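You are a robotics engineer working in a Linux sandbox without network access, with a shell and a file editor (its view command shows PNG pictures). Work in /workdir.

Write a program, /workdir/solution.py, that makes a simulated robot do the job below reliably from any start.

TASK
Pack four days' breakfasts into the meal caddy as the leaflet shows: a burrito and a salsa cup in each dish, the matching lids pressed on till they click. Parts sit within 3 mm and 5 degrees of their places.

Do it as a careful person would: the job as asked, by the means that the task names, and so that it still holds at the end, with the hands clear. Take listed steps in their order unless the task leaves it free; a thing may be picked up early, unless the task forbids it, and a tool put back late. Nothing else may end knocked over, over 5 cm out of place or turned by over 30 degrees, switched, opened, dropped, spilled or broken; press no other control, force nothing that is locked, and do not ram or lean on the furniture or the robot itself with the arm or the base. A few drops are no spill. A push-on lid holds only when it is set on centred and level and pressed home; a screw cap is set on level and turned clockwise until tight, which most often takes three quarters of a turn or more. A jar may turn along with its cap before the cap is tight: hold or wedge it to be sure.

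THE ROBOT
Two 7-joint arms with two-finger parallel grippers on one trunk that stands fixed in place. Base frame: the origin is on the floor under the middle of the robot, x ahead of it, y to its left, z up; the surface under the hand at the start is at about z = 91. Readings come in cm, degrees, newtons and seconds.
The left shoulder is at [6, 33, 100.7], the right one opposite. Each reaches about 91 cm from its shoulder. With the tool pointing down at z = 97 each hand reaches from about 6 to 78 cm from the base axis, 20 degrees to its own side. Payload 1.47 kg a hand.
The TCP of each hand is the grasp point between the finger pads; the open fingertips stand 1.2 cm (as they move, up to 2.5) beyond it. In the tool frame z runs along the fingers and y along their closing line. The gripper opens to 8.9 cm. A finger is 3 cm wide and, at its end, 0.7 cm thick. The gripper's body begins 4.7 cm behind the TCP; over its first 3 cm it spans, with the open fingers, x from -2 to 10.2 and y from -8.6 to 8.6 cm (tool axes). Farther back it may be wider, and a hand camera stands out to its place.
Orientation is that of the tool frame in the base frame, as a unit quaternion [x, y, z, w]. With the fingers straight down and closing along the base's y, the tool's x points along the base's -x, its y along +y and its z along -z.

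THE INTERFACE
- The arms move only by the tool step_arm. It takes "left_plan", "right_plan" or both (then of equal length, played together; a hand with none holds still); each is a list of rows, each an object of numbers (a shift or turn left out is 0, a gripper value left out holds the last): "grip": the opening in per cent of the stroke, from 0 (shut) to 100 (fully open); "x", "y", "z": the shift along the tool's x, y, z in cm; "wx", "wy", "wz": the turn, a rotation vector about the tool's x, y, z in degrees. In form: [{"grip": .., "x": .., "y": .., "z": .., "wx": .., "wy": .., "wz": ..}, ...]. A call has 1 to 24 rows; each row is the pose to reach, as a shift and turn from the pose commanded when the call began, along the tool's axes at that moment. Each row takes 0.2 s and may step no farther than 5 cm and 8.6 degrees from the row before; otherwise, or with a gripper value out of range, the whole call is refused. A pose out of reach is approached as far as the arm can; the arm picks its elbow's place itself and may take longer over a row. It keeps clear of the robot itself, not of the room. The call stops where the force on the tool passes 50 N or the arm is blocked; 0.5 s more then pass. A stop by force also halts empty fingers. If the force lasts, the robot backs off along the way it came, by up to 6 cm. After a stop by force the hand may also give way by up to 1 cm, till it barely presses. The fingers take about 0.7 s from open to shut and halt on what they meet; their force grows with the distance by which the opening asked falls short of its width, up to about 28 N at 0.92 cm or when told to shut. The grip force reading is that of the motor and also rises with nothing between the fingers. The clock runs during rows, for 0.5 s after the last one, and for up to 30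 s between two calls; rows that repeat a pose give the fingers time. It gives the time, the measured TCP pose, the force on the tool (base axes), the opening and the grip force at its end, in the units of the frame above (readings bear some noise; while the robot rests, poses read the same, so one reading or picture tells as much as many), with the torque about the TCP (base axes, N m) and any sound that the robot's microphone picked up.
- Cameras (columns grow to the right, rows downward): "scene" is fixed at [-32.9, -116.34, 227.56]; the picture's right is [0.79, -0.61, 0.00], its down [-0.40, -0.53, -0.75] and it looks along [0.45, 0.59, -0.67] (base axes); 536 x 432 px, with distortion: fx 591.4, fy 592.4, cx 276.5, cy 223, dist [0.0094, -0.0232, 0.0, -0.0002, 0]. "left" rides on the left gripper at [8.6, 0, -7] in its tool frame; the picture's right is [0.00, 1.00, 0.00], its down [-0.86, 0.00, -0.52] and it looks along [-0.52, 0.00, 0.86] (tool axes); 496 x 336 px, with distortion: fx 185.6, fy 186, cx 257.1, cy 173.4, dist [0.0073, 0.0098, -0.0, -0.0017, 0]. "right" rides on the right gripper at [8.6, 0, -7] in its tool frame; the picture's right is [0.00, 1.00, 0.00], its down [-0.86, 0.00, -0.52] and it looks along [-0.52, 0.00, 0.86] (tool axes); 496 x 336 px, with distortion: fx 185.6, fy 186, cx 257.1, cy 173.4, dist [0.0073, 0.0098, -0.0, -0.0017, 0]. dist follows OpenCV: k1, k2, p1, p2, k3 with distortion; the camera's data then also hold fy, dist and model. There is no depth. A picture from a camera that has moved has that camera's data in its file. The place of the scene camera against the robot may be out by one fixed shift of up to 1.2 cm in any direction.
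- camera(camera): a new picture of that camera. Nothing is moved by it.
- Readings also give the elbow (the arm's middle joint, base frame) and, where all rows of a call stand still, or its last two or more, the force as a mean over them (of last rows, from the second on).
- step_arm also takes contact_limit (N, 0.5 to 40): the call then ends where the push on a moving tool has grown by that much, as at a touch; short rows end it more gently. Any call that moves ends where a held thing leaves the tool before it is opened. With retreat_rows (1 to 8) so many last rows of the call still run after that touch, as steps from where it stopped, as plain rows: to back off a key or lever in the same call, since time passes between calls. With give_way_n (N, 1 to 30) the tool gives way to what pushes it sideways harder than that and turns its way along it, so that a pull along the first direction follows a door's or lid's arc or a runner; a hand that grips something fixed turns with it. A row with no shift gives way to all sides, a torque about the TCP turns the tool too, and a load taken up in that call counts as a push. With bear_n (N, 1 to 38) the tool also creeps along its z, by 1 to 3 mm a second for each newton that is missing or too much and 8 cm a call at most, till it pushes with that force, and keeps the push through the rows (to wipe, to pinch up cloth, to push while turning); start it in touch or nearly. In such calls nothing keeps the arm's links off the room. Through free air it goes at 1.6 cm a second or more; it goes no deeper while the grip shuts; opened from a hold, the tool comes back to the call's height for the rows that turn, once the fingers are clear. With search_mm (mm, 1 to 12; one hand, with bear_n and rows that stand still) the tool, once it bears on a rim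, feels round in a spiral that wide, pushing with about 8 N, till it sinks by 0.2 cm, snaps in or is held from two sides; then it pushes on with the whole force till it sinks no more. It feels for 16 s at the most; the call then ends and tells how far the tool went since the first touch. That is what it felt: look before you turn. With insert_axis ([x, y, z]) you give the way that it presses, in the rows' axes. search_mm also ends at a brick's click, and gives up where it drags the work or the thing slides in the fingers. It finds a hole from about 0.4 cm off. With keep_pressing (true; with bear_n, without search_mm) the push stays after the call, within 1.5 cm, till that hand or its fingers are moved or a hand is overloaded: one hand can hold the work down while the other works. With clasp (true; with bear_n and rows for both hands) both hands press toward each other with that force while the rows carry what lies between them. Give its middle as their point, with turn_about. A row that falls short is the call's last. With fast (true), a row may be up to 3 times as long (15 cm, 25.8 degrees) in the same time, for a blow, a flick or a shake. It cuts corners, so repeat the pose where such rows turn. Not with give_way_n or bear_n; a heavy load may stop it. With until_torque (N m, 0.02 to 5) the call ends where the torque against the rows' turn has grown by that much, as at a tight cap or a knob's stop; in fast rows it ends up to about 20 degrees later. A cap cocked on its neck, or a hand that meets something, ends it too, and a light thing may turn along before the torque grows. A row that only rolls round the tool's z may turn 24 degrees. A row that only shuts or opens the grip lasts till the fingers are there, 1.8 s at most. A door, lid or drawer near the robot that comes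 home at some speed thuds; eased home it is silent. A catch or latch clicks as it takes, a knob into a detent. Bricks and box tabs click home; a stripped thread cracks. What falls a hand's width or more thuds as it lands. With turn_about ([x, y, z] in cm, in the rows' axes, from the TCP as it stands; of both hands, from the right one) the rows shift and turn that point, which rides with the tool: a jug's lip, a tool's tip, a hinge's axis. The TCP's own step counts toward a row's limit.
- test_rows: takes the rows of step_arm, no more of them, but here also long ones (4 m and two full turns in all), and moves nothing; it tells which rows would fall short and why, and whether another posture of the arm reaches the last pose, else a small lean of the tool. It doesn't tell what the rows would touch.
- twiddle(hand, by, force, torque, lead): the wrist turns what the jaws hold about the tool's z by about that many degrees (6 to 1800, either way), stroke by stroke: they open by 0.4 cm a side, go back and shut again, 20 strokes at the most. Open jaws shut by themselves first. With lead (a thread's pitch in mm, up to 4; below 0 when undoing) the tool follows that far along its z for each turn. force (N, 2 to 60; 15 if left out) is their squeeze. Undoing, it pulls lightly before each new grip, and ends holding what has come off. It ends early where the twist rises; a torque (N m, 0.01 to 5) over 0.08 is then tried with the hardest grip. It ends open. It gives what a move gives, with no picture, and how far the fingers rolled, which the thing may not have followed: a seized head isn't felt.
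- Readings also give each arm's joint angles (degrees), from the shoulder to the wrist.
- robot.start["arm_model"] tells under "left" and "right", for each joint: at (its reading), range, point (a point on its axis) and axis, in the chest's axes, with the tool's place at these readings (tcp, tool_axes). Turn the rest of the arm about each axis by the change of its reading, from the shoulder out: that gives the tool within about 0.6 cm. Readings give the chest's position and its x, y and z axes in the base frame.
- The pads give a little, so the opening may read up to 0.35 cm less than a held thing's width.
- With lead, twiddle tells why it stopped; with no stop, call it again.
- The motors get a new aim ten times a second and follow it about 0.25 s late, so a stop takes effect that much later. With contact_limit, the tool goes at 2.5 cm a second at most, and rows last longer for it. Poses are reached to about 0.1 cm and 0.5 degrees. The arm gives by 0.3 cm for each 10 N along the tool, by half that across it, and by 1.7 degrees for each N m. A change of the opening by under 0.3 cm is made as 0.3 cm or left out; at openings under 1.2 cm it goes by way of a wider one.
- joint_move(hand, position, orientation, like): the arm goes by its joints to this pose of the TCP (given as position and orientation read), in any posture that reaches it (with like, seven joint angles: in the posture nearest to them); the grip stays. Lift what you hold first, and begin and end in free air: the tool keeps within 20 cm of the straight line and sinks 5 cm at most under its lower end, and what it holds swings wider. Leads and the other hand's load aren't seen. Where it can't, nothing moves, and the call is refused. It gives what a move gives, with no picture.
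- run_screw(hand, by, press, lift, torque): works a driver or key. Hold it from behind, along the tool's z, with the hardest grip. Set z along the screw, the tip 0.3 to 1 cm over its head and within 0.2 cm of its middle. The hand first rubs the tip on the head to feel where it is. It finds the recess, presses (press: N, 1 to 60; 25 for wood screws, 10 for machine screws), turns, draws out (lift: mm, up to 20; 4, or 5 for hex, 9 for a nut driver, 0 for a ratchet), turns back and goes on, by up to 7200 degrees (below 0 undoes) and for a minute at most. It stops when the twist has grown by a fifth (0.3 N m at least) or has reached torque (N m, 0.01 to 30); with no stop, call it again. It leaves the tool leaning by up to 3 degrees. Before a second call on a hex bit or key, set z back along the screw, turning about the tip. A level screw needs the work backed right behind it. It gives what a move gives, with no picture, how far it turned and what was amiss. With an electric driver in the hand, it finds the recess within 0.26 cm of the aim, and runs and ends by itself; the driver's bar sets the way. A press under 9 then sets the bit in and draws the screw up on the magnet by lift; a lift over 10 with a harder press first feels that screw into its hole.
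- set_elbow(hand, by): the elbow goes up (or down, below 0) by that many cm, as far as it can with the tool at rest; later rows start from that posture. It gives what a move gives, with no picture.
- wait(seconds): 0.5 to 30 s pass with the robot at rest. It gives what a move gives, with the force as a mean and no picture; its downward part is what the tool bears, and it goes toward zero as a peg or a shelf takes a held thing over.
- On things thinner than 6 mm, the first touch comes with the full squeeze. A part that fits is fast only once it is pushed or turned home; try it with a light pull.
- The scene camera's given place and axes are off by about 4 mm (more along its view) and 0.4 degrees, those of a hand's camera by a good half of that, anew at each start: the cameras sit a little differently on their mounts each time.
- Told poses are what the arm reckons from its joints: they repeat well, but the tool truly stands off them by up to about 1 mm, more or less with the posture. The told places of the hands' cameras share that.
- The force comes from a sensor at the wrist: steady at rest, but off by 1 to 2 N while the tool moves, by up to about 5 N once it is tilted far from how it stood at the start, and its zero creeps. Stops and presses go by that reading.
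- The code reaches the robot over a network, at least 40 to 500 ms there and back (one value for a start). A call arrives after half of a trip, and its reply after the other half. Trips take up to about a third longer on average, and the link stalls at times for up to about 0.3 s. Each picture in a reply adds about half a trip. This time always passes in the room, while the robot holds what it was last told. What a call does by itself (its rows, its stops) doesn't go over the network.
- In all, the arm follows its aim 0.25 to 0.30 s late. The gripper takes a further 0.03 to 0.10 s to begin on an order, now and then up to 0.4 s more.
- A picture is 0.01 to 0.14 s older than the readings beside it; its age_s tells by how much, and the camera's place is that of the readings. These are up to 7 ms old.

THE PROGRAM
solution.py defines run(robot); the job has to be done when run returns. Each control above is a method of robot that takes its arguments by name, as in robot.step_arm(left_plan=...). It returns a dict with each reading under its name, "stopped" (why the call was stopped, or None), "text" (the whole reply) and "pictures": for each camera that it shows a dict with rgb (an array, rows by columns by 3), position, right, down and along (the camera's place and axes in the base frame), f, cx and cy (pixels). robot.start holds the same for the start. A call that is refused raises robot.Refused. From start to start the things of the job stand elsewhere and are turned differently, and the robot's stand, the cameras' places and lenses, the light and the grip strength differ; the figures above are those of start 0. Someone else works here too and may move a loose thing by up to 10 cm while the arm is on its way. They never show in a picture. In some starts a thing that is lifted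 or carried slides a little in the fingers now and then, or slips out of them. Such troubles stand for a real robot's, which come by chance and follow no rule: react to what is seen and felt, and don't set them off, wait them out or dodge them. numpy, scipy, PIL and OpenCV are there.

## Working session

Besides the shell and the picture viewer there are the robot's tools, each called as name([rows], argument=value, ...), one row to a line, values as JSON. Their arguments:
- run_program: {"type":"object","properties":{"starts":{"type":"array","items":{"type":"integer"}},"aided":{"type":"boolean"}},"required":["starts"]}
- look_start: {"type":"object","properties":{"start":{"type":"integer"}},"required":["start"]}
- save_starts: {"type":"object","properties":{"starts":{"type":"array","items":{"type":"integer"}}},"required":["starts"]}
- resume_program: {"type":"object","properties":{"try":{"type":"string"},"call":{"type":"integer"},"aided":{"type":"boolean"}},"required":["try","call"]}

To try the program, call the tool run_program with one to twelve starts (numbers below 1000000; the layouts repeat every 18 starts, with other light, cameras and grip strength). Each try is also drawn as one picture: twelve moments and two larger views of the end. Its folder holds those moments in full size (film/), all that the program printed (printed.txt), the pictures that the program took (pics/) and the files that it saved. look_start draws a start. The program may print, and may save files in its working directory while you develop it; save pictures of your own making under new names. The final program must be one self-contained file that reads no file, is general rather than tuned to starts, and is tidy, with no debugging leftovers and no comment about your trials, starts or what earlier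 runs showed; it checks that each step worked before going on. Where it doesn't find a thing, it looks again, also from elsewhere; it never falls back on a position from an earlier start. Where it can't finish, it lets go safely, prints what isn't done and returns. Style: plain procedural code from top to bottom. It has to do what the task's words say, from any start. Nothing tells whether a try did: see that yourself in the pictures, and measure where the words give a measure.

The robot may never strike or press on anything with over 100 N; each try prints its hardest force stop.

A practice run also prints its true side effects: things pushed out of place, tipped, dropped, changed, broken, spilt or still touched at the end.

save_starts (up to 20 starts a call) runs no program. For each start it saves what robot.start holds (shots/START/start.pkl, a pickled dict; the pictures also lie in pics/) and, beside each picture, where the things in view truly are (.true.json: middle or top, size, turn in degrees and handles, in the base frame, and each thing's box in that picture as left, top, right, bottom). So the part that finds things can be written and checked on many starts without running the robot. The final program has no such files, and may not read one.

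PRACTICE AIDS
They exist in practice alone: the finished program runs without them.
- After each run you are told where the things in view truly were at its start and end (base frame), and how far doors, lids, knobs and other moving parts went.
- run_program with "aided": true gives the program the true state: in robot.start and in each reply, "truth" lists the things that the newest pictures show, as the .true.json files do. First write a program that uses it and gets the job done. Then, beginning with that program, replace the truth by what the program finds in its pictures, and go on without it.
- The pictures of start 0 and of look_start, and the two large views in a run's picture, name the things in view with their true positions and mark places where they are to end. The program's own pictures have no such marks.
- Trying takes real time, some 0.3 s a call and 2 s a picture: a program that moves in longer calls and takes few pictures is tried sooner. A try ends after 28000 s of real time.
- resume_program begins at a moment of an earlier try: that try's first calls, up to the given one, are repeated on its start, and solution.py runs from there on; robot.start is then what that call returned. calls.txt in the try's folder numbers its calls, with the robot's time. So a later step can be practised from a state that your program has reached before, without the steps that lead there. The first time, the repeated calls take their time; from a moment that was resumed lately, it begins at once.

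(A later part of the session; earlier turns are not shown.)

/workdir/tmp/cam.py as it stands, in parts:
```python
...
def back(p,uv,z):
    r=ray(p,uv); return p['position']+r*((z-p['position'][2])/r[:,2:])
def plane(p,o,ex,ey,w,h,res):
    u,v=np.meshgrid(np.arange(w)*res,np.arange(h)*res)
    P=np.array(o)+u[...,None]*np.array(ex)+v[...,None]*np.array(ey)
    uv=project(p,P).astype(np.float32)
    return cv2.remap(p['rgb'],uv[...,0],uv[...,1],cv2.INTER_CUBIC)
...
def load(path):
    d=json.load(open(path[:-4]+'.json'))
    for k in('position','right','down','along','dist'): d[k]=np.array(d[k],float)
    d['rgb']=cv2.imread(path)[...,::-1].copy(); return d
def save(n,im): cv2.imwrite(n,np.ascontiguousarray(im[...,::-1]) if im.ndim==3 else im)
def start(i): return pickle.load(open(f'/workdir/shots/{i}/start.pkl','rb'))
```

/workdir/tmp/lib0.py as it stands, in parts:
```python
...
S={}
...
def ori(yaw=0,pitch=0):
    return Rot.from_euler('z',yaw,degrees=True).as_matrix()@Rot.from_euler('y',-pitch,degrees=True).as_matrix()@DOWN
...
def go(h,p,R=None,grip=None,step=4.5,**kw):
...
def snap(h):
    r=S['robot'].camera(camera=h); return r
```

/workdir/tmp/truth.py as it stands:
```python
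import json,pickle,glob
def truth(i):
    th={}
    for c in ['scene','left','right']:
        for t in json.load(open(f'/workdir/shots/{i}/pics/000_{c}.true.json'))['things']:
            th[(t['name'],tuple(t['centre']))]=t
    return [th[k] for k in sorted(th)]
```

View /workdir/tmp/a.png

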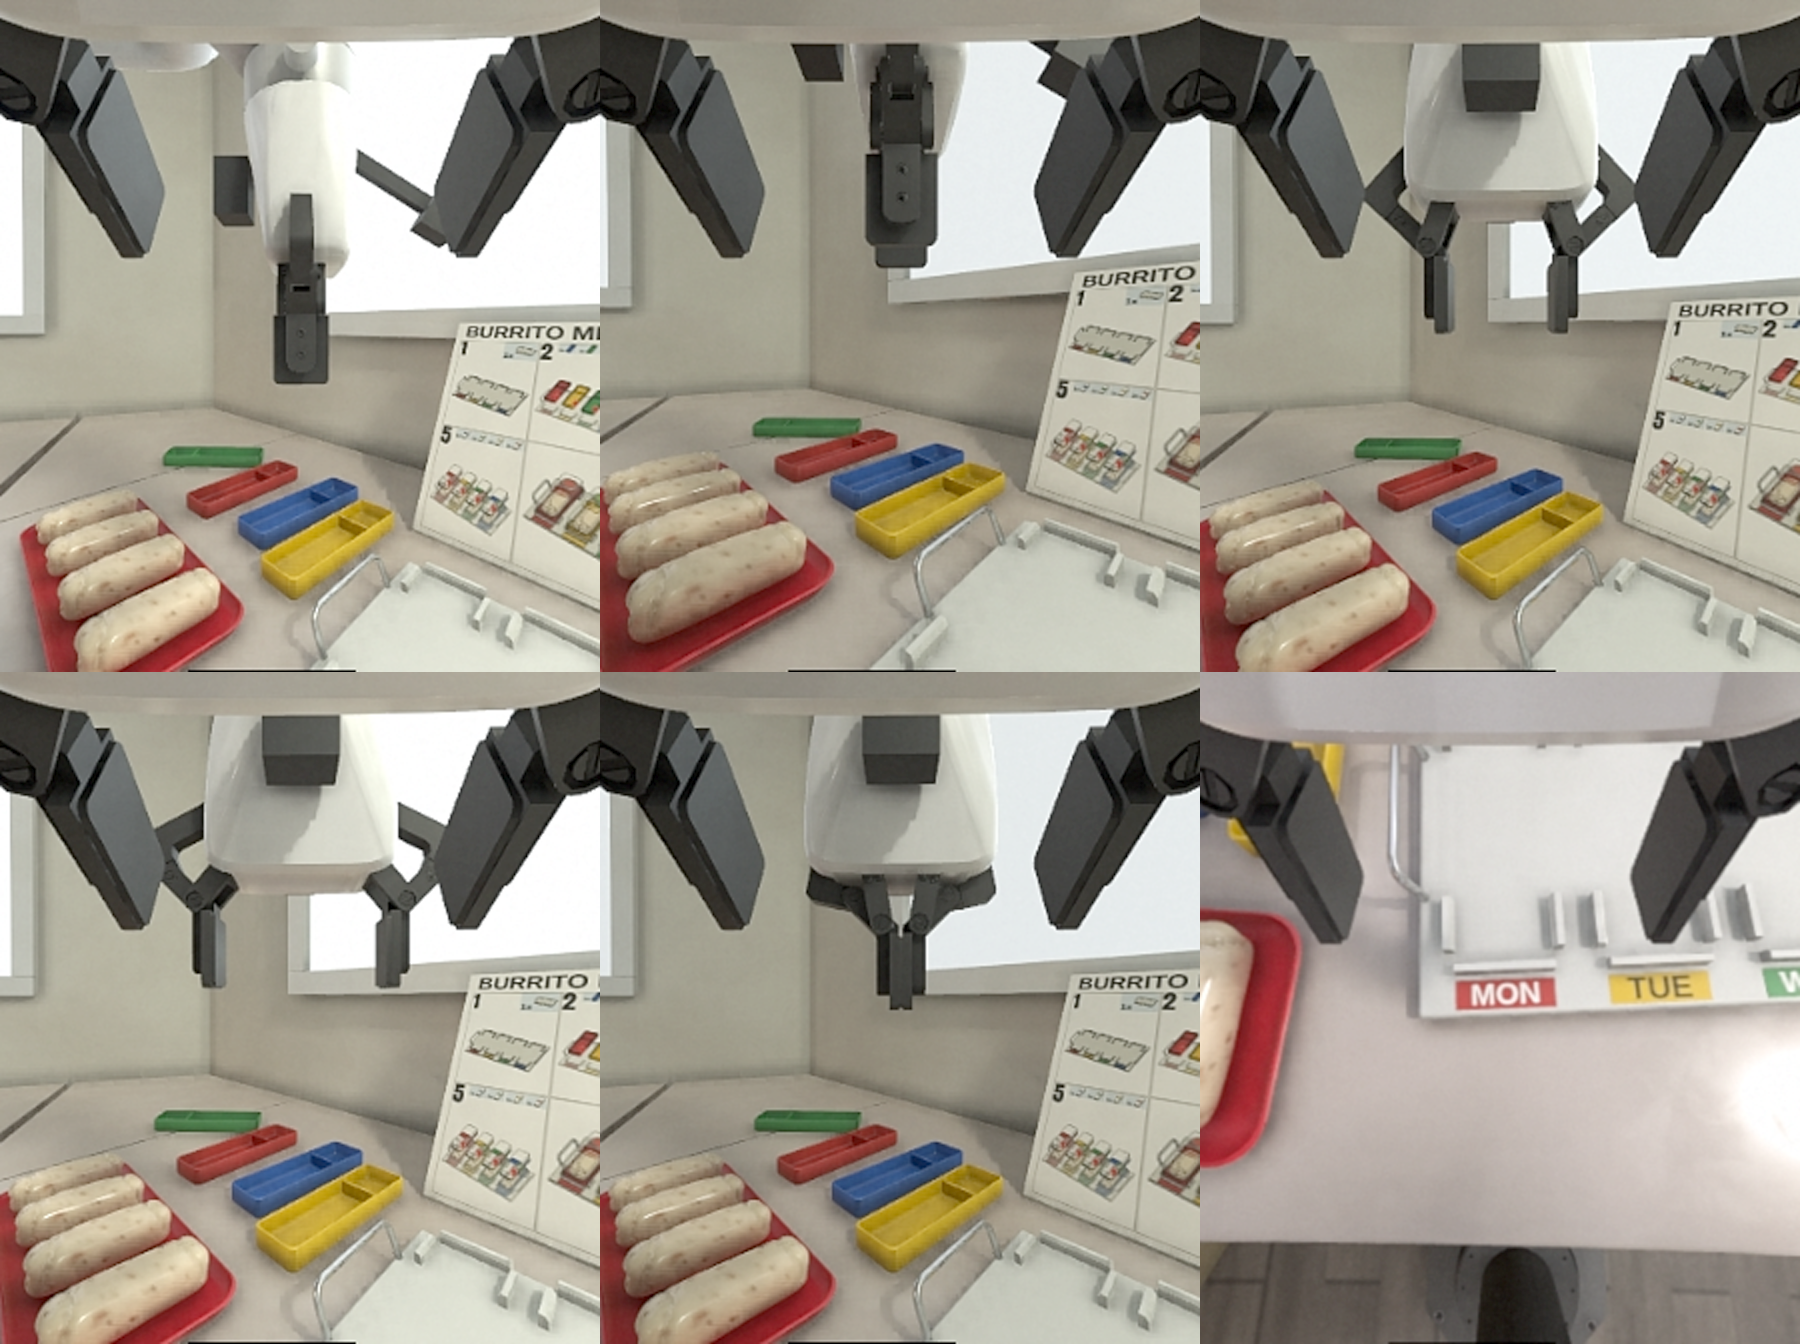

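```bash
cd /workdir && python3 -c "
import sys; sys.path.insert(0,'tmp')
from cam import *
log=pickle.load(open('runs/004_start5/log.pkl','rb'))
for i,(tag,h,p,r) in enumerate(log[5:],5):
    extra={k:v for k,v in r.items() if not k.startswith(('left_','right_','chest','text','time','stopped'))}
    print(i,tag,r[h+'_position'],r[h+'_joint angles'],str(extra)[:420] if i in (5,7,9,10,12,16,18,20,26) else '')
print(log[10][3]['text'][-900:])
"
```

```text
5 [56, 5, 97](3, -30) [50.8, 4.92, 102.63] [65.0, 76.8, -119.9, 65.7, 87.2, 140.5, 175.1] {'left hand out of reach, approached as far as the arm can': 'row 1 (row 1: joint 7 at its end (1 is at the shoulder); short by 3.7 cm and 6.0 degrees)', "left joints allow a turn about the tool's z of": [350.0, 0.0]}
6 [72, 5, 97](3, -30) [50.88, 4.89, 102.88] [63.2, 78.4, -123.4, 64.8, 91.2, 143.0, 175.4] 
7 [66, 0, 95](3, 0) [51.06, 4.76, 102.73] [63.1, 78.3, -123.0, 64.2, 91.3, 142.7, 175.4] {'left hand out of reach, approached as far as the arm can': 'row 1 (row 1: joint 7 at its end (1 is at the shoulder); short by 4.2 cm and 4.0 degrees)', "left joints allow a turn about the tool's z of": [350.0, 0.0]}
8 [55, 4, 95.5](3, 0) [55.02, 3.9, 95.52] [77.8, 89.4, -119.2, 87.4, 90.9, 119.1, 173.8] 
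9 [58, 0, 110](3, -30) [54.91, 3.9, 102.95] [70.3, 85.1, -128.8, 77.4, 94.0, 128.8, 175.5] {'left hand out of reach, approached as far as the arm can': 'row 1 (row 1: joint 7 at its end (1 is at the shoulder); short by 2.2 cm and 8.0 degrees)', "left joints allow a turn about the tool's z of": [350.0, 0.0]}
10 [52, 8, 98](93, 0) [54.91, 3.9, 102.96] [70.3, 85.1, -128.9, 77.4, 94.0, 128.8, 175.5] {'left hand out of reach, approached as far as the arm can': 'row 1 (row 1: joint 7 at its end (1 is at the shoulder); short by 0.6 cm and 8.0 degrees)', "left joints allow a turn about the tool's z of": [350.0, 0.0]}
11 [50, 0, 108](180, 0) [54.91, 3.9, 103.04] [70.3, 84.9, -128.9, 77.3, 94.0, 128.9, 175.5] 
12 [66, 33, 108](0, -30) [61.35, 21.69, 105.92] [26.7, 65.6, -111.2, 29.1, 93.6, 138.8, 174.0] {'left hand out of reach, approached as far as the arm can': 'row 1 (row 1: joint 7 at its end (1 is at the shoulder); short by 3.9 cm and 4.0 degrees)', "left joints allow a turn about the tool's z of": [360.0, 0.0]}
13 [62, 24, 98](0, -30) [61.45, 22.76, 102.01] [24.0, 68.6, -107.3, 27.4, 92.4, 139.3, 173.4] 
14 [75, 24, 98](0, -30) [61.38, 22.78, 102.42] [22.3, 67.7, -106.4, 24.6, 93.1, 139.4, 174.9] 
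15 [56, 24, 98](0, 10) [55.97, 24.07, 97.97] [72.4, 92.2, -122.4, 111.0, 86.5, 113.1, 142.2] 
16 [68, 20, 99](90, 0) [59.68, 22.72, 103.05] [63.5, 84.3, -124.4, 92.4, 84.1, 116.8, 175.5] {'left hand out of reach, approached as far as the arm can': 'row 1 (row 1: joint 7 at its end (1 is at the shoulder); short by 1.2 cm and 8.0 degrees)', "left joints allow a turn about the tool's z of": [360.0, 0.0]}
17 [51, 26, 100](0, -30) [50.97, 26.06, 100.03] [50.9, 77.3, -112.5, 73.8, 62.4, 140.4, 140.0] 
18 [48, 20, 99](90, 10) [49.61, 23.27, 102.94] [47.7, 95.7, -143.3, 88.8, 85.9, 155.4, 175.4] {'left hand out of reach, approached as far as the arm can': 'row 1 (row 1: joint 7 at its end (1 is at the shoulder); short by 0.8 cm and 8.0 degrees)', "left joints allow a turn about the tool's z of": [360.0, 0.0]}
19 [40, 26, 98](0, 15) [40.05, 26.02, 97.96] [96.1, 100.1, -131.6, 143.5, 72.9, 112.2, 133.5] 
20 [68, -33, 108](0, -30) [59.92, -32.3, 106.78] [168.9, -54.2, -124.4, 24.0, -40.5, 132.6, -167.4] {'right hand out of reach, approached as far as the arm can': 'row 1 (row 1: the arm is stretched; short by 4.1 cm and 4.0 degrees)', "right joints allow a turn about the tool's z of": [350.0, -10.0]}
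21 [65, -28.5, 99](0, -30) [61.22, -31.25, 102.88] [171.5, -59.8, -121.1, 20.6, -45.4, 132.1, -166.8] 
22 [58, -28.5, 98](0, 10) [58.03, -28.53, 98.0] [110.4, -53.2, -79.6, 110.1, -58.8, 78.6, -136.6] 
23 [53, -28.5, 99](0, -30) [52.97, -28.59, 98.93] [138.6, -55.7, -96.5, 73.9, -38.2, 119.0, -143.4] 
24 [45, -28.5, 97.5](0, 15) [44.99, -28.62, 97.44] [83.9, -61.2, -57.9, 139.8, -59.9, 76.9, -127.5] 
25 [68, -23, 99](-90, 10) [67.97, -23.0, 99.17] [161.3, -47.6, -119.8, 62.3, -48.5, 94.7, -58.7] 
26 [58, -15, 110](3, -30) [62.29, -18.78, 106.59] [176.4, -57.2, -104.0, 27.3, -54.1, 124.9, -109.9] {'right hand out of reach, approached as far as the arm can': 'row 1 (row 1: joint 1 at its end (1 is at the shoulder); short by 0.5 cm and 4.0 degrees)', "right joints allow a turn about the tool's z of": [280.0, -60.0]}
27 [50, -15, 108](-180, 0) [50.08, -15.02, 108.07] [118.8, -20.2, -83.2, 97.6, -19.9, 85.6, 37.7] 
ition: [54.91, 3.9, 102.96]
left_orientation: [-0.025, 1.0, -0.001, 0.001]
left_wrist_force: [0.0, 0.2, 0.0]
left_torque: [-0.02, 0.01, 0.01]
left_finger_gap: 8.89
left_grip_force: 0.0
left_joint angles: [70.3, 85.1, -128.9, 77.4, 94.0, 128.8, 175.5]
left_elbow: [19.59, 7.11, 106.5]
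left hand out of reach, approached as far as the arm can: row 1 (row 1: joint 7 at its end (1 is at the shoulder); short by 0.6 cm and 8.0 degrees)
right_position: [34.88, -29.96, 120.05]
right_orientation: [0.0, 1.0, 0.002, -0.001]
right_wrist_force: [0.2, 0.3, -0.1]
right_torque: [-0.05, 0.02, -0.01]
right_finger_gap: 8.89
right_grip_force: 0.1
right_joint angles: [66.1, -39.8, -31.6, 103.8, -20.7, 110.3, -146.7]
right_elbow: [2.29, -48.11, 126.1]
left joints allow a turn about the tool's z of: [350.0, 0.0]
chest position: [-0.01, -0.02, 100.7]
chest axes: [[1.0, 0.0, 0.0], [0.0, 1.0, 0.0], [0.0, 0.0, 1.0]]
```

```bash
cd /workdir && python3 -c "
import sys; sys.path.insert(0,'tmp')
from cam import *
for i in range(18):
    s=start(i); print(i,s['left_joint angles'],s['right_joint angles'])
log=pickle.load(open('runs/004_start5/log.pkl','rb'))
for i,(tag,h,p,r) in enumerate(log[:5:2]): print(tag,r['left_joint angles'],r['right_joint angles'])
"; sed -n 1,14p runs/004_start5/printed.txt | cut -c1-150
```

```text
0 [57.7, -26.4, -20.0, 100.1, -9.0, 104.8, -142.5] [54.0, -16.6, -15.6, 99.7, -4.5, 96.3, -141.4]
1 [52.4, -19.7, -15.7, 96.6, -5.4, 102.3, -143.4] [67.0, -31.3, -25.3, 105.0, -13.2, 103.5, -138.1]
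2 [48.1, -14.0, -11.2, 91.7, -2.8, 102.0, -143.4] [-20.8, -14.5, -25.1, 100.4, -6.1, 92.8, 134.5]
3 [36.5, -3.8, 2.3, 78.5, 0.2, 105.3, -141.2] [108.2, -36.8, -80.0, 90.5, -36.3, 95.5, -153.3]
4 [51.9, -31.3, -16.9, 102.8, -9.1, 107.1, -145.4] [36.9, -9.0, 1.4, 93.3, 0.1, 95.8, -141.7]
5 [54.2, -17.7, -16.0, 101.6, -4.8, 95.4, -141.5] [71.1, -33.0, -26.6, 98.8, -15.1, 110.7, -137.1]
6 [17.8, 6.8, 18.0, 71.0, -2.2, 102.5, -144.8] [78.2, -26.1, -31.7, 89.5, -14.2, 112.4, -136.3]
7 [47.3, -21.5, -12.8, 96.4, -4.9, 104.5, -145.9] [65.5, -20.0, -24.7, 95.7, -8.5, 102.6, -139.6]
8 [47.9, -21.3, -13.2, 96.1, -5.0, 104.6, -145.7] [56.5, -40.9, -27.5, 103.4, -19.2, 113.1, -152.5]
9 [68.7, -29.5, -25.8, 97.0, -13.2, 109.3, -138.7] [27.2, 7.6, 7.9, 68.1, -1.1, 104.2, -145.2]
10 [39.8, -10.2, 5.2, 78.9, 1.0, 111.2, -134.7] [106.8, -32.0, -82.7, 91.0, -31.8, 93.0, -156.4]
11 [72.6, -26.2, -28.3, 88.9, -13.3, 113.9, -138.5] [65.9, -14.6, -26.0, 81.1, -6.9, 112.0, -142.0]
12 [62.2, -27.0, -22.9, 108.7, -10.2, 96.4, -139.6] [40.2, -9.3, -3.5, 85.4, -0.6, 103.9, -143.4]
13 [64.6, -26.0, -24.3, 104.5, -10.5, 99.3, -139.1] [41.7, -13.1, 2.2, 81.3, 0.6, 111.9, -135.9]
14 [50.0, -24.1, -14.9, 99.4, -6.2, 103.9, -145.2] [50.7, -15.3, -12.7, 98.8, -3.4, 96.1, -141.9]
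15 [42.1, -11.0, -4.8, 91.6, -0.9, 99.4, -142.7] [67.9, -48.3, -31.0, 108.3, -24.8, 113.5, -144.3]
16 [49.0, -22.1, -13.5, 103.7, -5.1, 97.9, -144.2] [66.2, -15.5, -25.9, 83.4, -7.2, 110.4, -141.4]
17 [61.8, -19.5, -22.1, 97.3, -7.3, 100.8, -140.4] [70.0, -30.9, -26.8, 101.7, -13.9, 105.9, -137.3]
side [42.0, 14.4, -17.4, 67.4, 4.3, 98.9, -19.2] [80.9, -42.5, -33.6, 135.1, -46.7, 26.6, -151.1]
back62 [51.1, 15.1, -29.3, 67.8, 7.5, 98.8, 68.9] [82.4, -32.8, -39.0, 133.5, -47.5, 17.3, -149.4]
back0 [51.1, 15.1, -29.2, 67.8, 7.4, 98.8, 68.9] [82.2, -32.8, -38.9, 133.7, -47.7, 17.0, -149.3]
left go [ 52.   8. 116.] err [0.08 0.02 0.04] [0.04 0.11 0.08] F [0.2, 0.0, 0.0] gap 5.47 0.0 stop None t 4.0 [] 3.5
right go [ 42.1  -1.9 121. ] err [-0.    0.02  0.03] [-0.03  0.08  0.14] F [0.1, 0.0, 0.2] gap 8.89 0.1 stop None t 6.6 [] 2.5
right go [ 42.1  -1.9 113. ] err [ 0.03 -0.03 -0.03] [0.06 0.01 0.03] F [0.0, 0.1, 0.1] gap 8.89 0.0 stop None t 7.6 [] 1.0
right go [ 45.64   1.64 114.  ] err [0.   0.02 0.07] [-0.    0.16  0.01] F [0.1, -0.2, 0.4] gap 8.89 0.1 stop None t 8.6 [] 1.1
right go [ 42.1  -1.9 113. ] err [-0.07 -0.04 -0.11] [-0.07 -0.49  0.12] F [0.4, -0.1, 0.2] gap 8.89 0.0 stop None t 9.7 [] 1.3
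left go [ 52.   8. 116.] err [-0.06 -0.04  0.  ] [-0.15  0.06  0.18] F [0.4, 0.0, -0.1] gap 5.47 0.0 stop None t 12.7 [] 3.4
right go [ 44.93   0.93 118.  ] err [-0.01  0.08  0.01] [-0.    0.16  0.01] F [0.0, -0.1, 0.1] gap 8.89 0.1 stop None t 13.7 [] 1.5
left go [ 52.   8. 116.] err [-0.03 -0.01  0.  ] [-0.15  0.06  0.03] F [0.3, 0.0, -0.1] gap 8.89 0.0 stop None t 15.1 [] 0.9
left go [ 52.   8. 116.] err [ 0.01  0.02 -0.02] [ 0.24 -0.27  0.03] F [0.3, -0.1, 0.1] gap 8.89 0.0 stop None t 15.9 [] 0.6
left go [ 52.   8. 116.] err [-0.02 -0.03 -0.01] [-0.11 -0.04 -0.08] F [0.0, -0.1, 0.1] gap 0.0 23.1 stop None t 17.3 [] 1.0
left go [ 52.   8. 116.] err [-0.02 -0.03 -0.02] [-0.11 -0.04  0.03] F [0.3, -0.2, 0.0] gap 0.0 23.1 stop None t 18.1 [] 0.8
right go [ 35 -30 120] err [-0.12  0.01  0.06] [0.34 0.11 0.11] F [0.2, 0.0, 0.1] gap 8.89 0.1 stop None t 20.9 [] 2.1
left go [43.5  5.  95. ] err [-0.07  0.13 -0.02] [0.34 0.   0.23] F [0.3, -0.1, 0.0] gap 8.89 0.0 stop None t 26.0 [] 4.8
left go [43.5  5.  94.6] err [ 0.09  0.   -0.03] [ 0.    0.46 -0.34] F [0.2, -0.3, -0.1] gap 8.89 0.0 stop None t 26.8 [] 1.3
```

```bash
cd /workdir && cat > tmp/m1.py <<'E'
import sys; sys.path.insert(0,'tmp')
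from cam import *
log=pickle.load(open('runs/004_start5/log.pkl','rb'))
def local(p,c,yaw,z,hw,hh,res,grid=1):
    a=np.radians(yaw); ex=np.array([np.cos(a),np.sin(a),0]); ey=np.array([-np.sin(a),np.cos(a),0])
    im=plane(p,np.array([c[0],c[1],z])-ex*hw+ey*hh,ex,-ey,int(2*hw/res),int(2*hh/res),res)
    for x in range(-int(hw),int(hw)+1,grid):
        u=int(round((x+hw)/res)); cv2.line(im,(u,0),(u,8),(255,0,255)); 
        if x%2==0: cv2.putText(im,str(x),(u-6,20),0,.35,(255,0,255))
        for y in range(-int(hh),int(hh)+1,grid):
            v=int(round((hh-y)/res)); im[min(v,im.shape[0]-1),min(u,im.shape[1]-1)]=(255,0,255)
    for y in range(-int(hh),int(hh)+1,grid):
        v=int(round((hh-y)/res)); cv2.line(im,(0,v),(8,v),(255,0,255)); cv2.putText(im,str(y),(10,v+4),0,.35,(255,0,255))
    return im
if __name__=='__main__':
    d='runs/003_start0/pics/'
    a=local(load(d+'023_right.png'),(43.2,4),-88,91.4,20,13,.04)
    b=local(load(d+'041_left.png'),(58,37.2),-90,93.2,5,13,.04)
    c=local(load(d+'032_right.png'),(49.9,-31.9),-84,94.4,5,13,.04)
    e=local(load(d+'032_right.png'),(49.9,-31.9),-84,91,5,13,.04)
    top_=np.hstack([a,b,c,e])
    ims=[cv2.resize(log[i][2]['rgb'][::-1,::-1],None,fx=1.176,fy=1.176,interpolation=cv2.INTER_CUBIC) for i in (8,17,25,15,19,24)]
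    bot=np.vstack([np.hstack(ims[:3]),np.hstack(ims[3:])])
    save('tmp/a.png',np.vstack([top_[:,:bot.shape[1]],bot[:,:top_.shape[1]]]))
E
python3 tmp/m1.py
```

```text
(no output)
```

View /workdir/tmp/a.png

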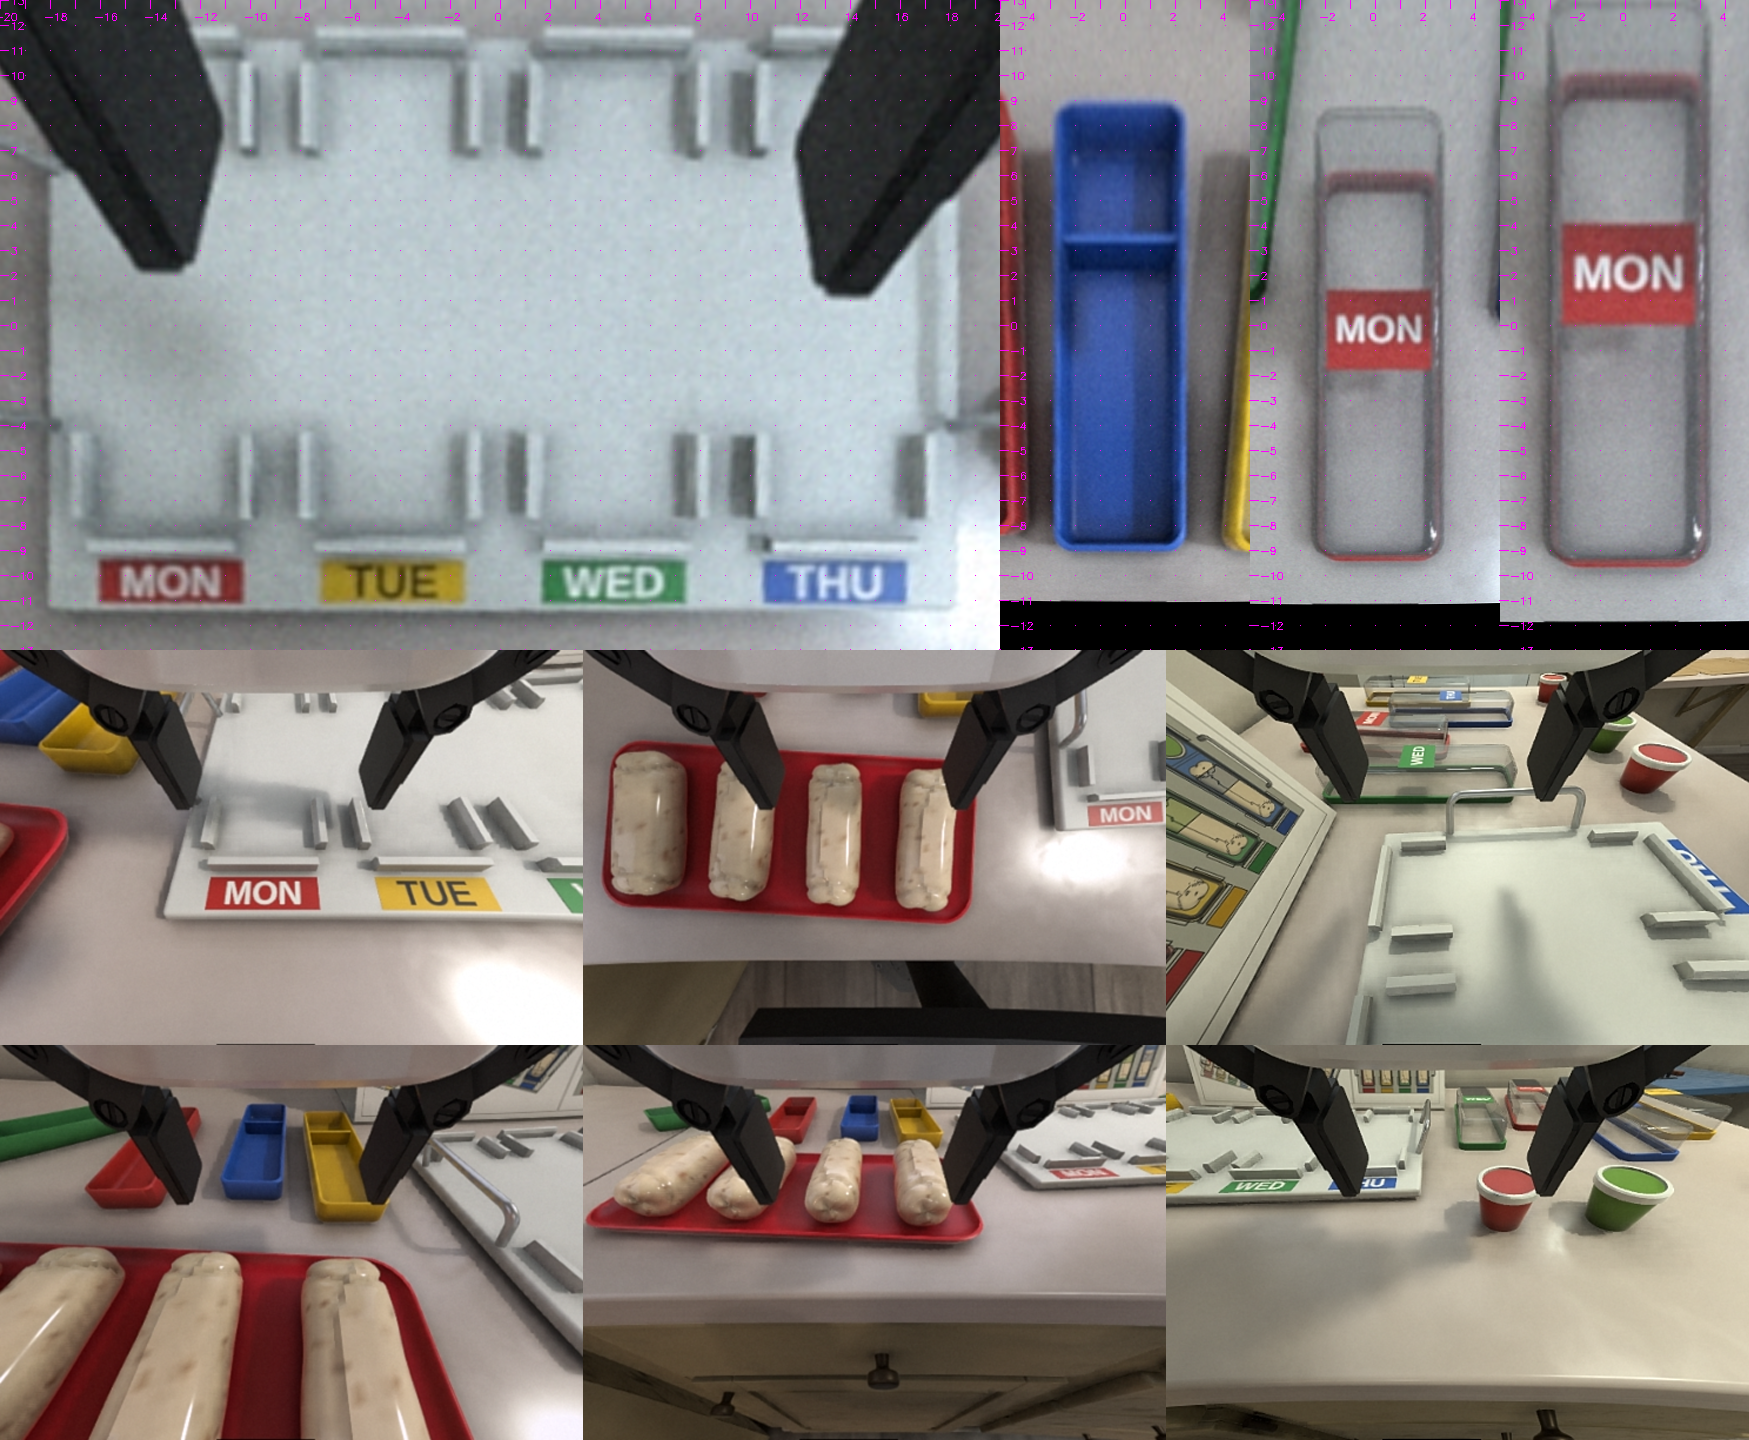

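```bash
cd /workdir
cat tmp/lib0.py - > solution.py <<'E'
def like(h,p,R):
    s=1 if h=='right' else -1
    sh=np.array([6,-33*s,100.7]); C=np.array(p)-24.68*R[:,2]; d=sh-C
    n=d-(d@R[:,2])*R[:,2]; n/=np.linalg.norm(n); W=C+7.6*n-sh; D=np.linalg.norm(W)
    az=np.degrees(np.arctan2(W[1],W[0])); el=np.degrees(np.arcsin(W[2]/D))
    a=np.degrees(np.arccos(np.clip((29.77**2+D*D-35.12**2)/(2*29.77*D),-1,1)))
    e=np.degrees(np.arccos(np.clip((29.77**2+35.12**2-D*D)/(2*29.77*35.12),-1,1)))
    j2=90-el-a-10.16; j4=202.9-e
    j7=-s*np.degrees(np.arctan2(-(n@R[:,1]),-(n@R[:,0])))
    return [float(v) for v in (s*az,j2,0,j4,0,90,j7)],D
def run(robot):
    S['robot']=robot; S['r']=robot.start
    log=[]; out=open('out.txt','w')
    def shot(h,tag):
        r=snap(h); log.append((tag,h,r['pictures'][h],{k:v for k,v in S['r'].items() if k not in('pictures','truth')}))
    def jm(h,p,o):
        R=ori(*o); l,D=like(h,p,R); t=S['r']['time_s']
        try: S['r']=r=robot.joint_move(hand=h,position=[float(v) for v in p],orientation=[float(v) for v in Rot.from_matrix(R).as_quat()],like=l)
        except robot.Refused as e: print('refused',h,p,o,e,file=out); return
        print('jm',h,p,o,np.round(l),round(D,1),r[h+'_joint angles'],r[h+'_position'],round(r['time_s']-t,1),file=out)
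    def mv(h,p,o):
        l,D=like(h,p,ori(*o)); r=go(h,p,ori(*o)); print('mv',h,p,o,np.round(l),round(D,1),r[h+'_joint angles'],r[h+'_position'],file=out)
    for h in ('left','right'): log.append(('start',h,robot.start['pictures'][h],{k:v for k,v in S['r'].items() if k not in('pictures','truth')}))
    jm('right',[42,-45,116],(-180,-31)); shot('right','s')
    jm('left',[42,45,116],(180,-31)); shot('left','s')
    for p,o in (([55,12,116],(180,-31)),([42,6,104],(182,-31)),([38,16,96],(182,-31)),([38,-3,96],(182,-31)),([54,-3,97],(182,-31)),([48,2,98],(182,0)),([42,4,98],(92,0)),([56,25,99],(180,-31)),([60,25,99],(180,0)),([60,30,99],(90,0)),([38,30,101],(90,0)),([36,33,100],(172,-31)),([40,33,100],(172,0)),([45,40,104],(270,0)),([42,45,116],(180,-31))):
        mv('left',p,o); shot('left',str(p)+str(o))
    for g in (62,47):
        go('left',[42,45,116],ori(180,-31),grip=g);go('left',[42,45,116],ori(180,-31),grip=g); shot('left','g')
    for p,o in (([55,-12,116],(-180,-31)),([50,-22,100],(-180,-31)),([54,-19,100],(-180,0)),([54,-22,101],(-90,0)),([35,-21,99],(-90,0)),([32,-21,97.5],(-180,-31)),([40,-4,100],(-180,-31)),([52,-30,101],(-270,0)),([50,-28,104],(-140,0)),([50,-28,100],(-20,0)),([62,-6,108],(0,45)),([66,-6,105],(0,40))):
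        mv('right',p,o); shot('right',str(p)+str(o))
    pickle.dump(log,open('log.pkl','wb')); out.close()
E
sed -i 's/^    print(h,.go.,np.round/    if 0: print(h,"go",np.round/' solution.py
python3 -c "
import sys; sys.path.insert(0,'tmp')
from truth import *
from cam import *
for t in truth(13): print(t['name'],t['centre'],t['yaw'])
p=start(13)['pictures']['scene']
print(back(p,[[100+500/4,503/4],[100+893/4,822/4]],91))
"
```

```text
blue burrito dish [60.8, 43.0, 92.1] -87.0
chilled burrito [37.0, 35.8, 93.2] -8.0
chilled burrito [37.9, 43.0, 93.2] -6.0
chilled burrito [38.8, 50.3, 93.2] -9.0
chilled burrito [39.7, 57.5, 93.2] -5.0
green burrito dish [62.1, 65.3, 92.1] 52.0
green dome lid [53.2, -18.3, 92.7] -91.0
green salsa cup [38.5, -41.4, 92.7] -52.0
green salsa cup [40.6, -49.4, 92.7] -59.0
meal caddy [46.9, 6.5, 93.2] -88.0
red burrito dish [63.6, 51.8, 92.1] -90.0
red dome lid [54.7, -27.4, 92.7] -86.0
red salsa cup [30.6, 7.6, 92.7] -108.0
red salsa cup [34.2, -20.9, 92.7] -140.0
yellow burrito dish [59.5, 33.9, 92.1] -89.0
yellow dome lid [58.0, -47.4, 92.7] -66.0
[[ 70.01017551  31.33644404  91.        ]
 [ 69.7207306  -11.73223525  91.        ]]
```

```bash
cd /workdir && sed -i 's/\[56,25,99\]/[56,34,99]/; s/\[60,25,99\]/[60,34,99]/; s/\[60,30,99\]/[60,34,99]/; s/\[38,30,101\]/[38,33,100]/; s/\[36,33,100\]/[34,36,100]/; s/\[40,33,100\]/[39,36,100]/' solution.py
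```

```text
(no output)
```

run_program(starts=[13], aided=true)

```text
start 13: the program ran to its end; ended at 77 s after 64 calls; force stops 0; side effects: none; picture: runs/005_start13/film.png
truly, at the start (base frame, cm): meal caddy middle [46.9, 6.5, 93.2], turned -88.0 degrees; red burrito dish middle [63.6, 51.8, 92.1], turned -90.0 degrees; yellow burrito dish middle [59.5, 33.9, 92.1], turned -89.0 degrees; green burrito dish middle [62.1, 65.3, 92.1], turned 52.0 degrees; blue burrito dish middle [60.8, 43.0, 92.1], turned -87.0 degrees; chilled burrito middle [39.7, 57.5, 93.2], turned -5.0 degrees; chilled burrito middle [38.8, 50.3, 93.2], turned -9.0 degrees; chilled burrito middle [37.9, 43.0, 93.2], turned -6.0 degrees; chilled burrito middle [37.0, 35.8, 93.2], turned -8.0 degrees; red salsa cup middle [34.2, -20.9, 92.7], turned -140.0 degrees; green salsa cup middle [38.5, -41.4, 92.7], turned -52.0 degrees; red salsa cup middle [30.6, 7.6, 92.7], turned -108.0 degrees; green salsa cup middle [40.6, -49.4, 92.7], turned -59.0 degrees; red dome lid middle [54.7, -27.4, 92.7], turned -86.0 degrees; yellow dome lid middle [58.0, -47.4, 92.7], turned -66.0 degrees; green dome lid middle [53.2, -18.3, 92.7], turned -91.0 degrees
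truly, at the end (base frame, cm): meal caddy middle [46.9, 6.5, 93.2], turned -88.0 degrees; red burrito dish middle [63.6, 51.8, 92.1], turned -90.0 degrees; yellow burrito dish middle [59.5, 33.9, 92.1], turned -89.0 degrees; green burrito dish middle [62.1, 65.3, 92.1], turned 52.0 degrees; blue burrito dish middle [60.8, 43.0, 92.1], turned -87.0 degrees; chilled burrito middle [39.7, 57.5, 93.2], turned -5.0 degrees; chilled burrito middle [38.8, 50.3, 93.2], turned -9.0 degrees; chilled burrito middle [37.9, 43.0, 93.2], turned -6.0 degrees; chilled burrito middle [37.0, 35.8, 93.2], turned -8.0 degrees; red salsa cup middle [34.2, -20.9, 92.7], turned -140.0 degrees; green salsa cup middle [38.5, -41.4, 92.7], turned -52.0 degrees; red salsa cup middle [30.6, 7.6, 92.7], turned -108.0 degrees; green salsa cup middle [40.6, -49.4, 92.7], turned -59.0 degrees; red dome lid middle [54.7, -27.4, 92.7], turned -86.0 degrees; yellow dome lid middle [58.0, -47.4, 92.7], turned -66.0 degrees; green dome lid middle [53.2, -18.3, 92.7], turned -91.0 degrees
```

```bash
cd /workdir; cat runs/005_start13/out.txt | cut -c1-200
```

```text
jm right [42, -45, 116] (-180, -31) [-30. -40.   0. 131.   0.  90. -17.] 38.2 [-41.6, -40.8, 10.3, 130.1, 25.3, 65.0, -37.9] [42.01, -45.04, 116.01] 2.7
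jm left [42, 45, 116] (180, -31) [-30. -40.   0. 131.   0.  90. -17.] 38.2 [-41.5, -41.0, 10.3, 130.2, 25.1, 64.9, -37.8] [41.99, 45.02, 116.03] 3.0
mv left [55, 12, 116] (180, -31) [ 31. -10.   0. 107.   0.  90.  23.] 48.2 [-53.0, -30.2, 63.3, 106.2, 22.9, 57.9, 7.5] [55.08, 11.98, 116.0]
mv left [42, 6, 104] (182, -31) [ 51. -20.   0. 136.   0.  90.  42.] 36.1 [-28.8, -51.5, 60.1, 134.4, 35.3, 50.6, 15.4] [41.9, 6.07, 103.91]
mv left [38, 16, 96] (182, -31) [ 43. -37.   0. 162.   0.  90.  36.] 23.3 [-15.4, -58.1, 53.1, 159.4, 42.8, 40.6, 5.3] [37.99, 16.01, 96.01]
mv left [38, -3, 96] (182, -31) [ 63.  -6.   0. 134.   0.  90.  57.] 36.9 [-31.8, -54.0, 78.8, 131.4, 41.3, 46.0, 27.5] [38.06, -3.08, 95.98]
mv left [54, -3, 97] (182, -31) [ 46.  12.   0. 113.   0.  90.  45.] 46.1 [-68.1, -46.8, 96.0, 110.3, 40.2, 42.2, 18.0] [54.08, -2.94, 97.01]
mv left [48, 2, 98] (182, 0) [ 36.   9.   0. 103.   0.  90.  38.] 49.7 [-77.5, -33.6, 97.9, 101.5, 34.2, 75.9, 14.5] [47.93, 1.98, 98.02]
mv left [42, 4, 98] (92, 0) [ 39.  -2.   0. 117.   0.  90. -49.] 44.4 [-42.1, -10.0, 77.1, 116.9, 11.0, 65.6, -58.0] [42.01, 4.03, 97.99]
mv left [56, 34, 99] (180, -31) [ -2. -13.   0. 139.   0.  90.  -1.] 34.5 [-58.5, -22.2, 55.9, 136.9, 38.3, 29.2, -28.7] [55.95, 34.03, 99.04]
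mv left [60, 34, 99] (180, 0) [-1. 13.  0. 97.  0. 90. -1.] 51.8 [-55.4, 24.7, 65.6, 96.9, -23.5, 73.4, 14.9] [60.0, 34.03, 98.94]
mv left [60, 34, 99] (90, 0) [ -1.  13.   0.  97.   0.  90. -91.] 51.8 [-61.7, 37.7, 80.9, 94.9, -37.7, 80.6, -66.0] [60.01, 33.94, 99.11]
mv left [38, 33, 100] (90, 0) [ -0. -31.   0. 140.   0.  90. -90.] 34.2 [-115.2, 51.7, 132.8, 137.4, -35.5, 84.5, -55.0] [37.99, 32.96, 100.07]
mv left [34, 36, 100] (172, -31) [-21. -69.   0. 170.   0.  90. -17.] 19.3 [-152.7, 81.0, 147.5, 166.9, -39.1, 62.1, 13.8] [33.98, 36.06, 100.0]
mv left [39, 36, 100] (172, 0) [ -5. -28.   0. 138.   0.  90. -13.] 35.0 [-132.8, 39.9, 138.4, 136.6, -25.5, 77.0, 11.0] [38.99, 36.01, 100.0]
mv left [45, 40, 104] (270, 0) [-10. -16.   0. 121.   0.  90.  80.] 42.5 [-145.7, 21.1, 142.2, 121.0, -13.3, 76.2, 91.8] [45.05, 40.05, 104.08]
mv left [42, 45, 116] (180, -31) [-30. -40.   0. 131.   0.  90. -17.] 38.2 [-135.9, 60.3, 143.5, 128.7, -40.5, 73.9, 15.4] [42.02, 44.99, 115.92]
mv right [55, -12, 116] (-180, -31) [ 31. -10.   0. 107.   0.  90.  23.] 48.2 [-53.0, -29.9, 63.3, 106.0, 22.6, 58.1, 7.6] [55.1, -12.03, 116.0]
mv right [50, -22, 100] (-180, -31) [ 19. -22.   0. 146.   0.  90.  16.] 31.4 [-36.2, -35.3, 50.9, 144.2, 35.5, 32.2, -9.6] [50.01, -22.0, 100.02]
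mv right [54, -19, 100] (-180, 0) [ 16.   5.   0. 106.   0.  90.  16.] 48.7 [-53.6, 16.4, 77.5, 105.7, -17.0, 71.3, 29.1] [53.95, -18.97, 99.88]
mv right [54, -22, 101] (-90, 0) [ 13.   3.   0. 106.   0.  90. -77.] 48.6 [-62.2, 35.3, 93.9, 103.7, -35.5, 81.1, -50.8] [54.16, -22.07, 101.02]
mv right [35, -21, 99] (-90, 0) [ 22. -32.   0. 142.   0.  90. -68.] 33.1 [-95.4, 52.0, 133.6, 139.9, -35.0, 82.8, -33.6] [34.93, -21.13, 99.1]
mv right [32, -21, 97.5] (-180, -31) [ 47. -63.   0. 171.   0.  90.  30.] 18.4 [-124.3, 66.0, 163.3, 168.4, -43.5, 60.2, 62.5] [32.05, -21.02, 97.47]
mv right [40, -4, 100] (-180, -31) [ 55. -18.   0. 141.   0.  90.  45.] 33.9 [-100.3, 21.1, 152.3, 137.2, -45.6, 50.6, 78.5] [40.02, -3.97, 99.94]
mv right [52, -30, 101] (-270, 0) [  4.  -3.   0. 113.   0.  90.  94.] 45.9 [-113.5, 6.9, 119.9, 113.5, -6.3, 69.9, 98.7] [51.96, -30.02, 101.02]
mv right [50, -28, 104] (-140, 0) [  6.  -7.   0. 113.   0.  90. -34.] 46.1 [-97.6, 20.4, 114.1, 111.7, -18.9, 77.8, -17.9] [50.0, -28.04, 104.01]
mv right [50, -28, 100] (-20, 0) [   6.   -6.    0.  118.    0.   90. -154.] 43.8 [-78.7, 47.3, 108.5, 115.1, -44.4, 85.5, -118.2] [50.0, -27.91, 100.08]
mv right [62, -6, 108] (0, 45) [  34.    4.    0.  114.    0.   90. -149.] 45.7 [-44.9, 28.2, 90.1, 107.5, -73.9, 54.2, -105.9] [62.02, -6.04, 107.86]
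mv right [66, -6, 105] (0, 40) [  31.   12.    0.  104.    0.   90. -151.] 49.3 [-33.2, 35.3, 79.2, 99.1, -74.0, 56.1, -110.8] [66.02, -5.99, 104.97]
```

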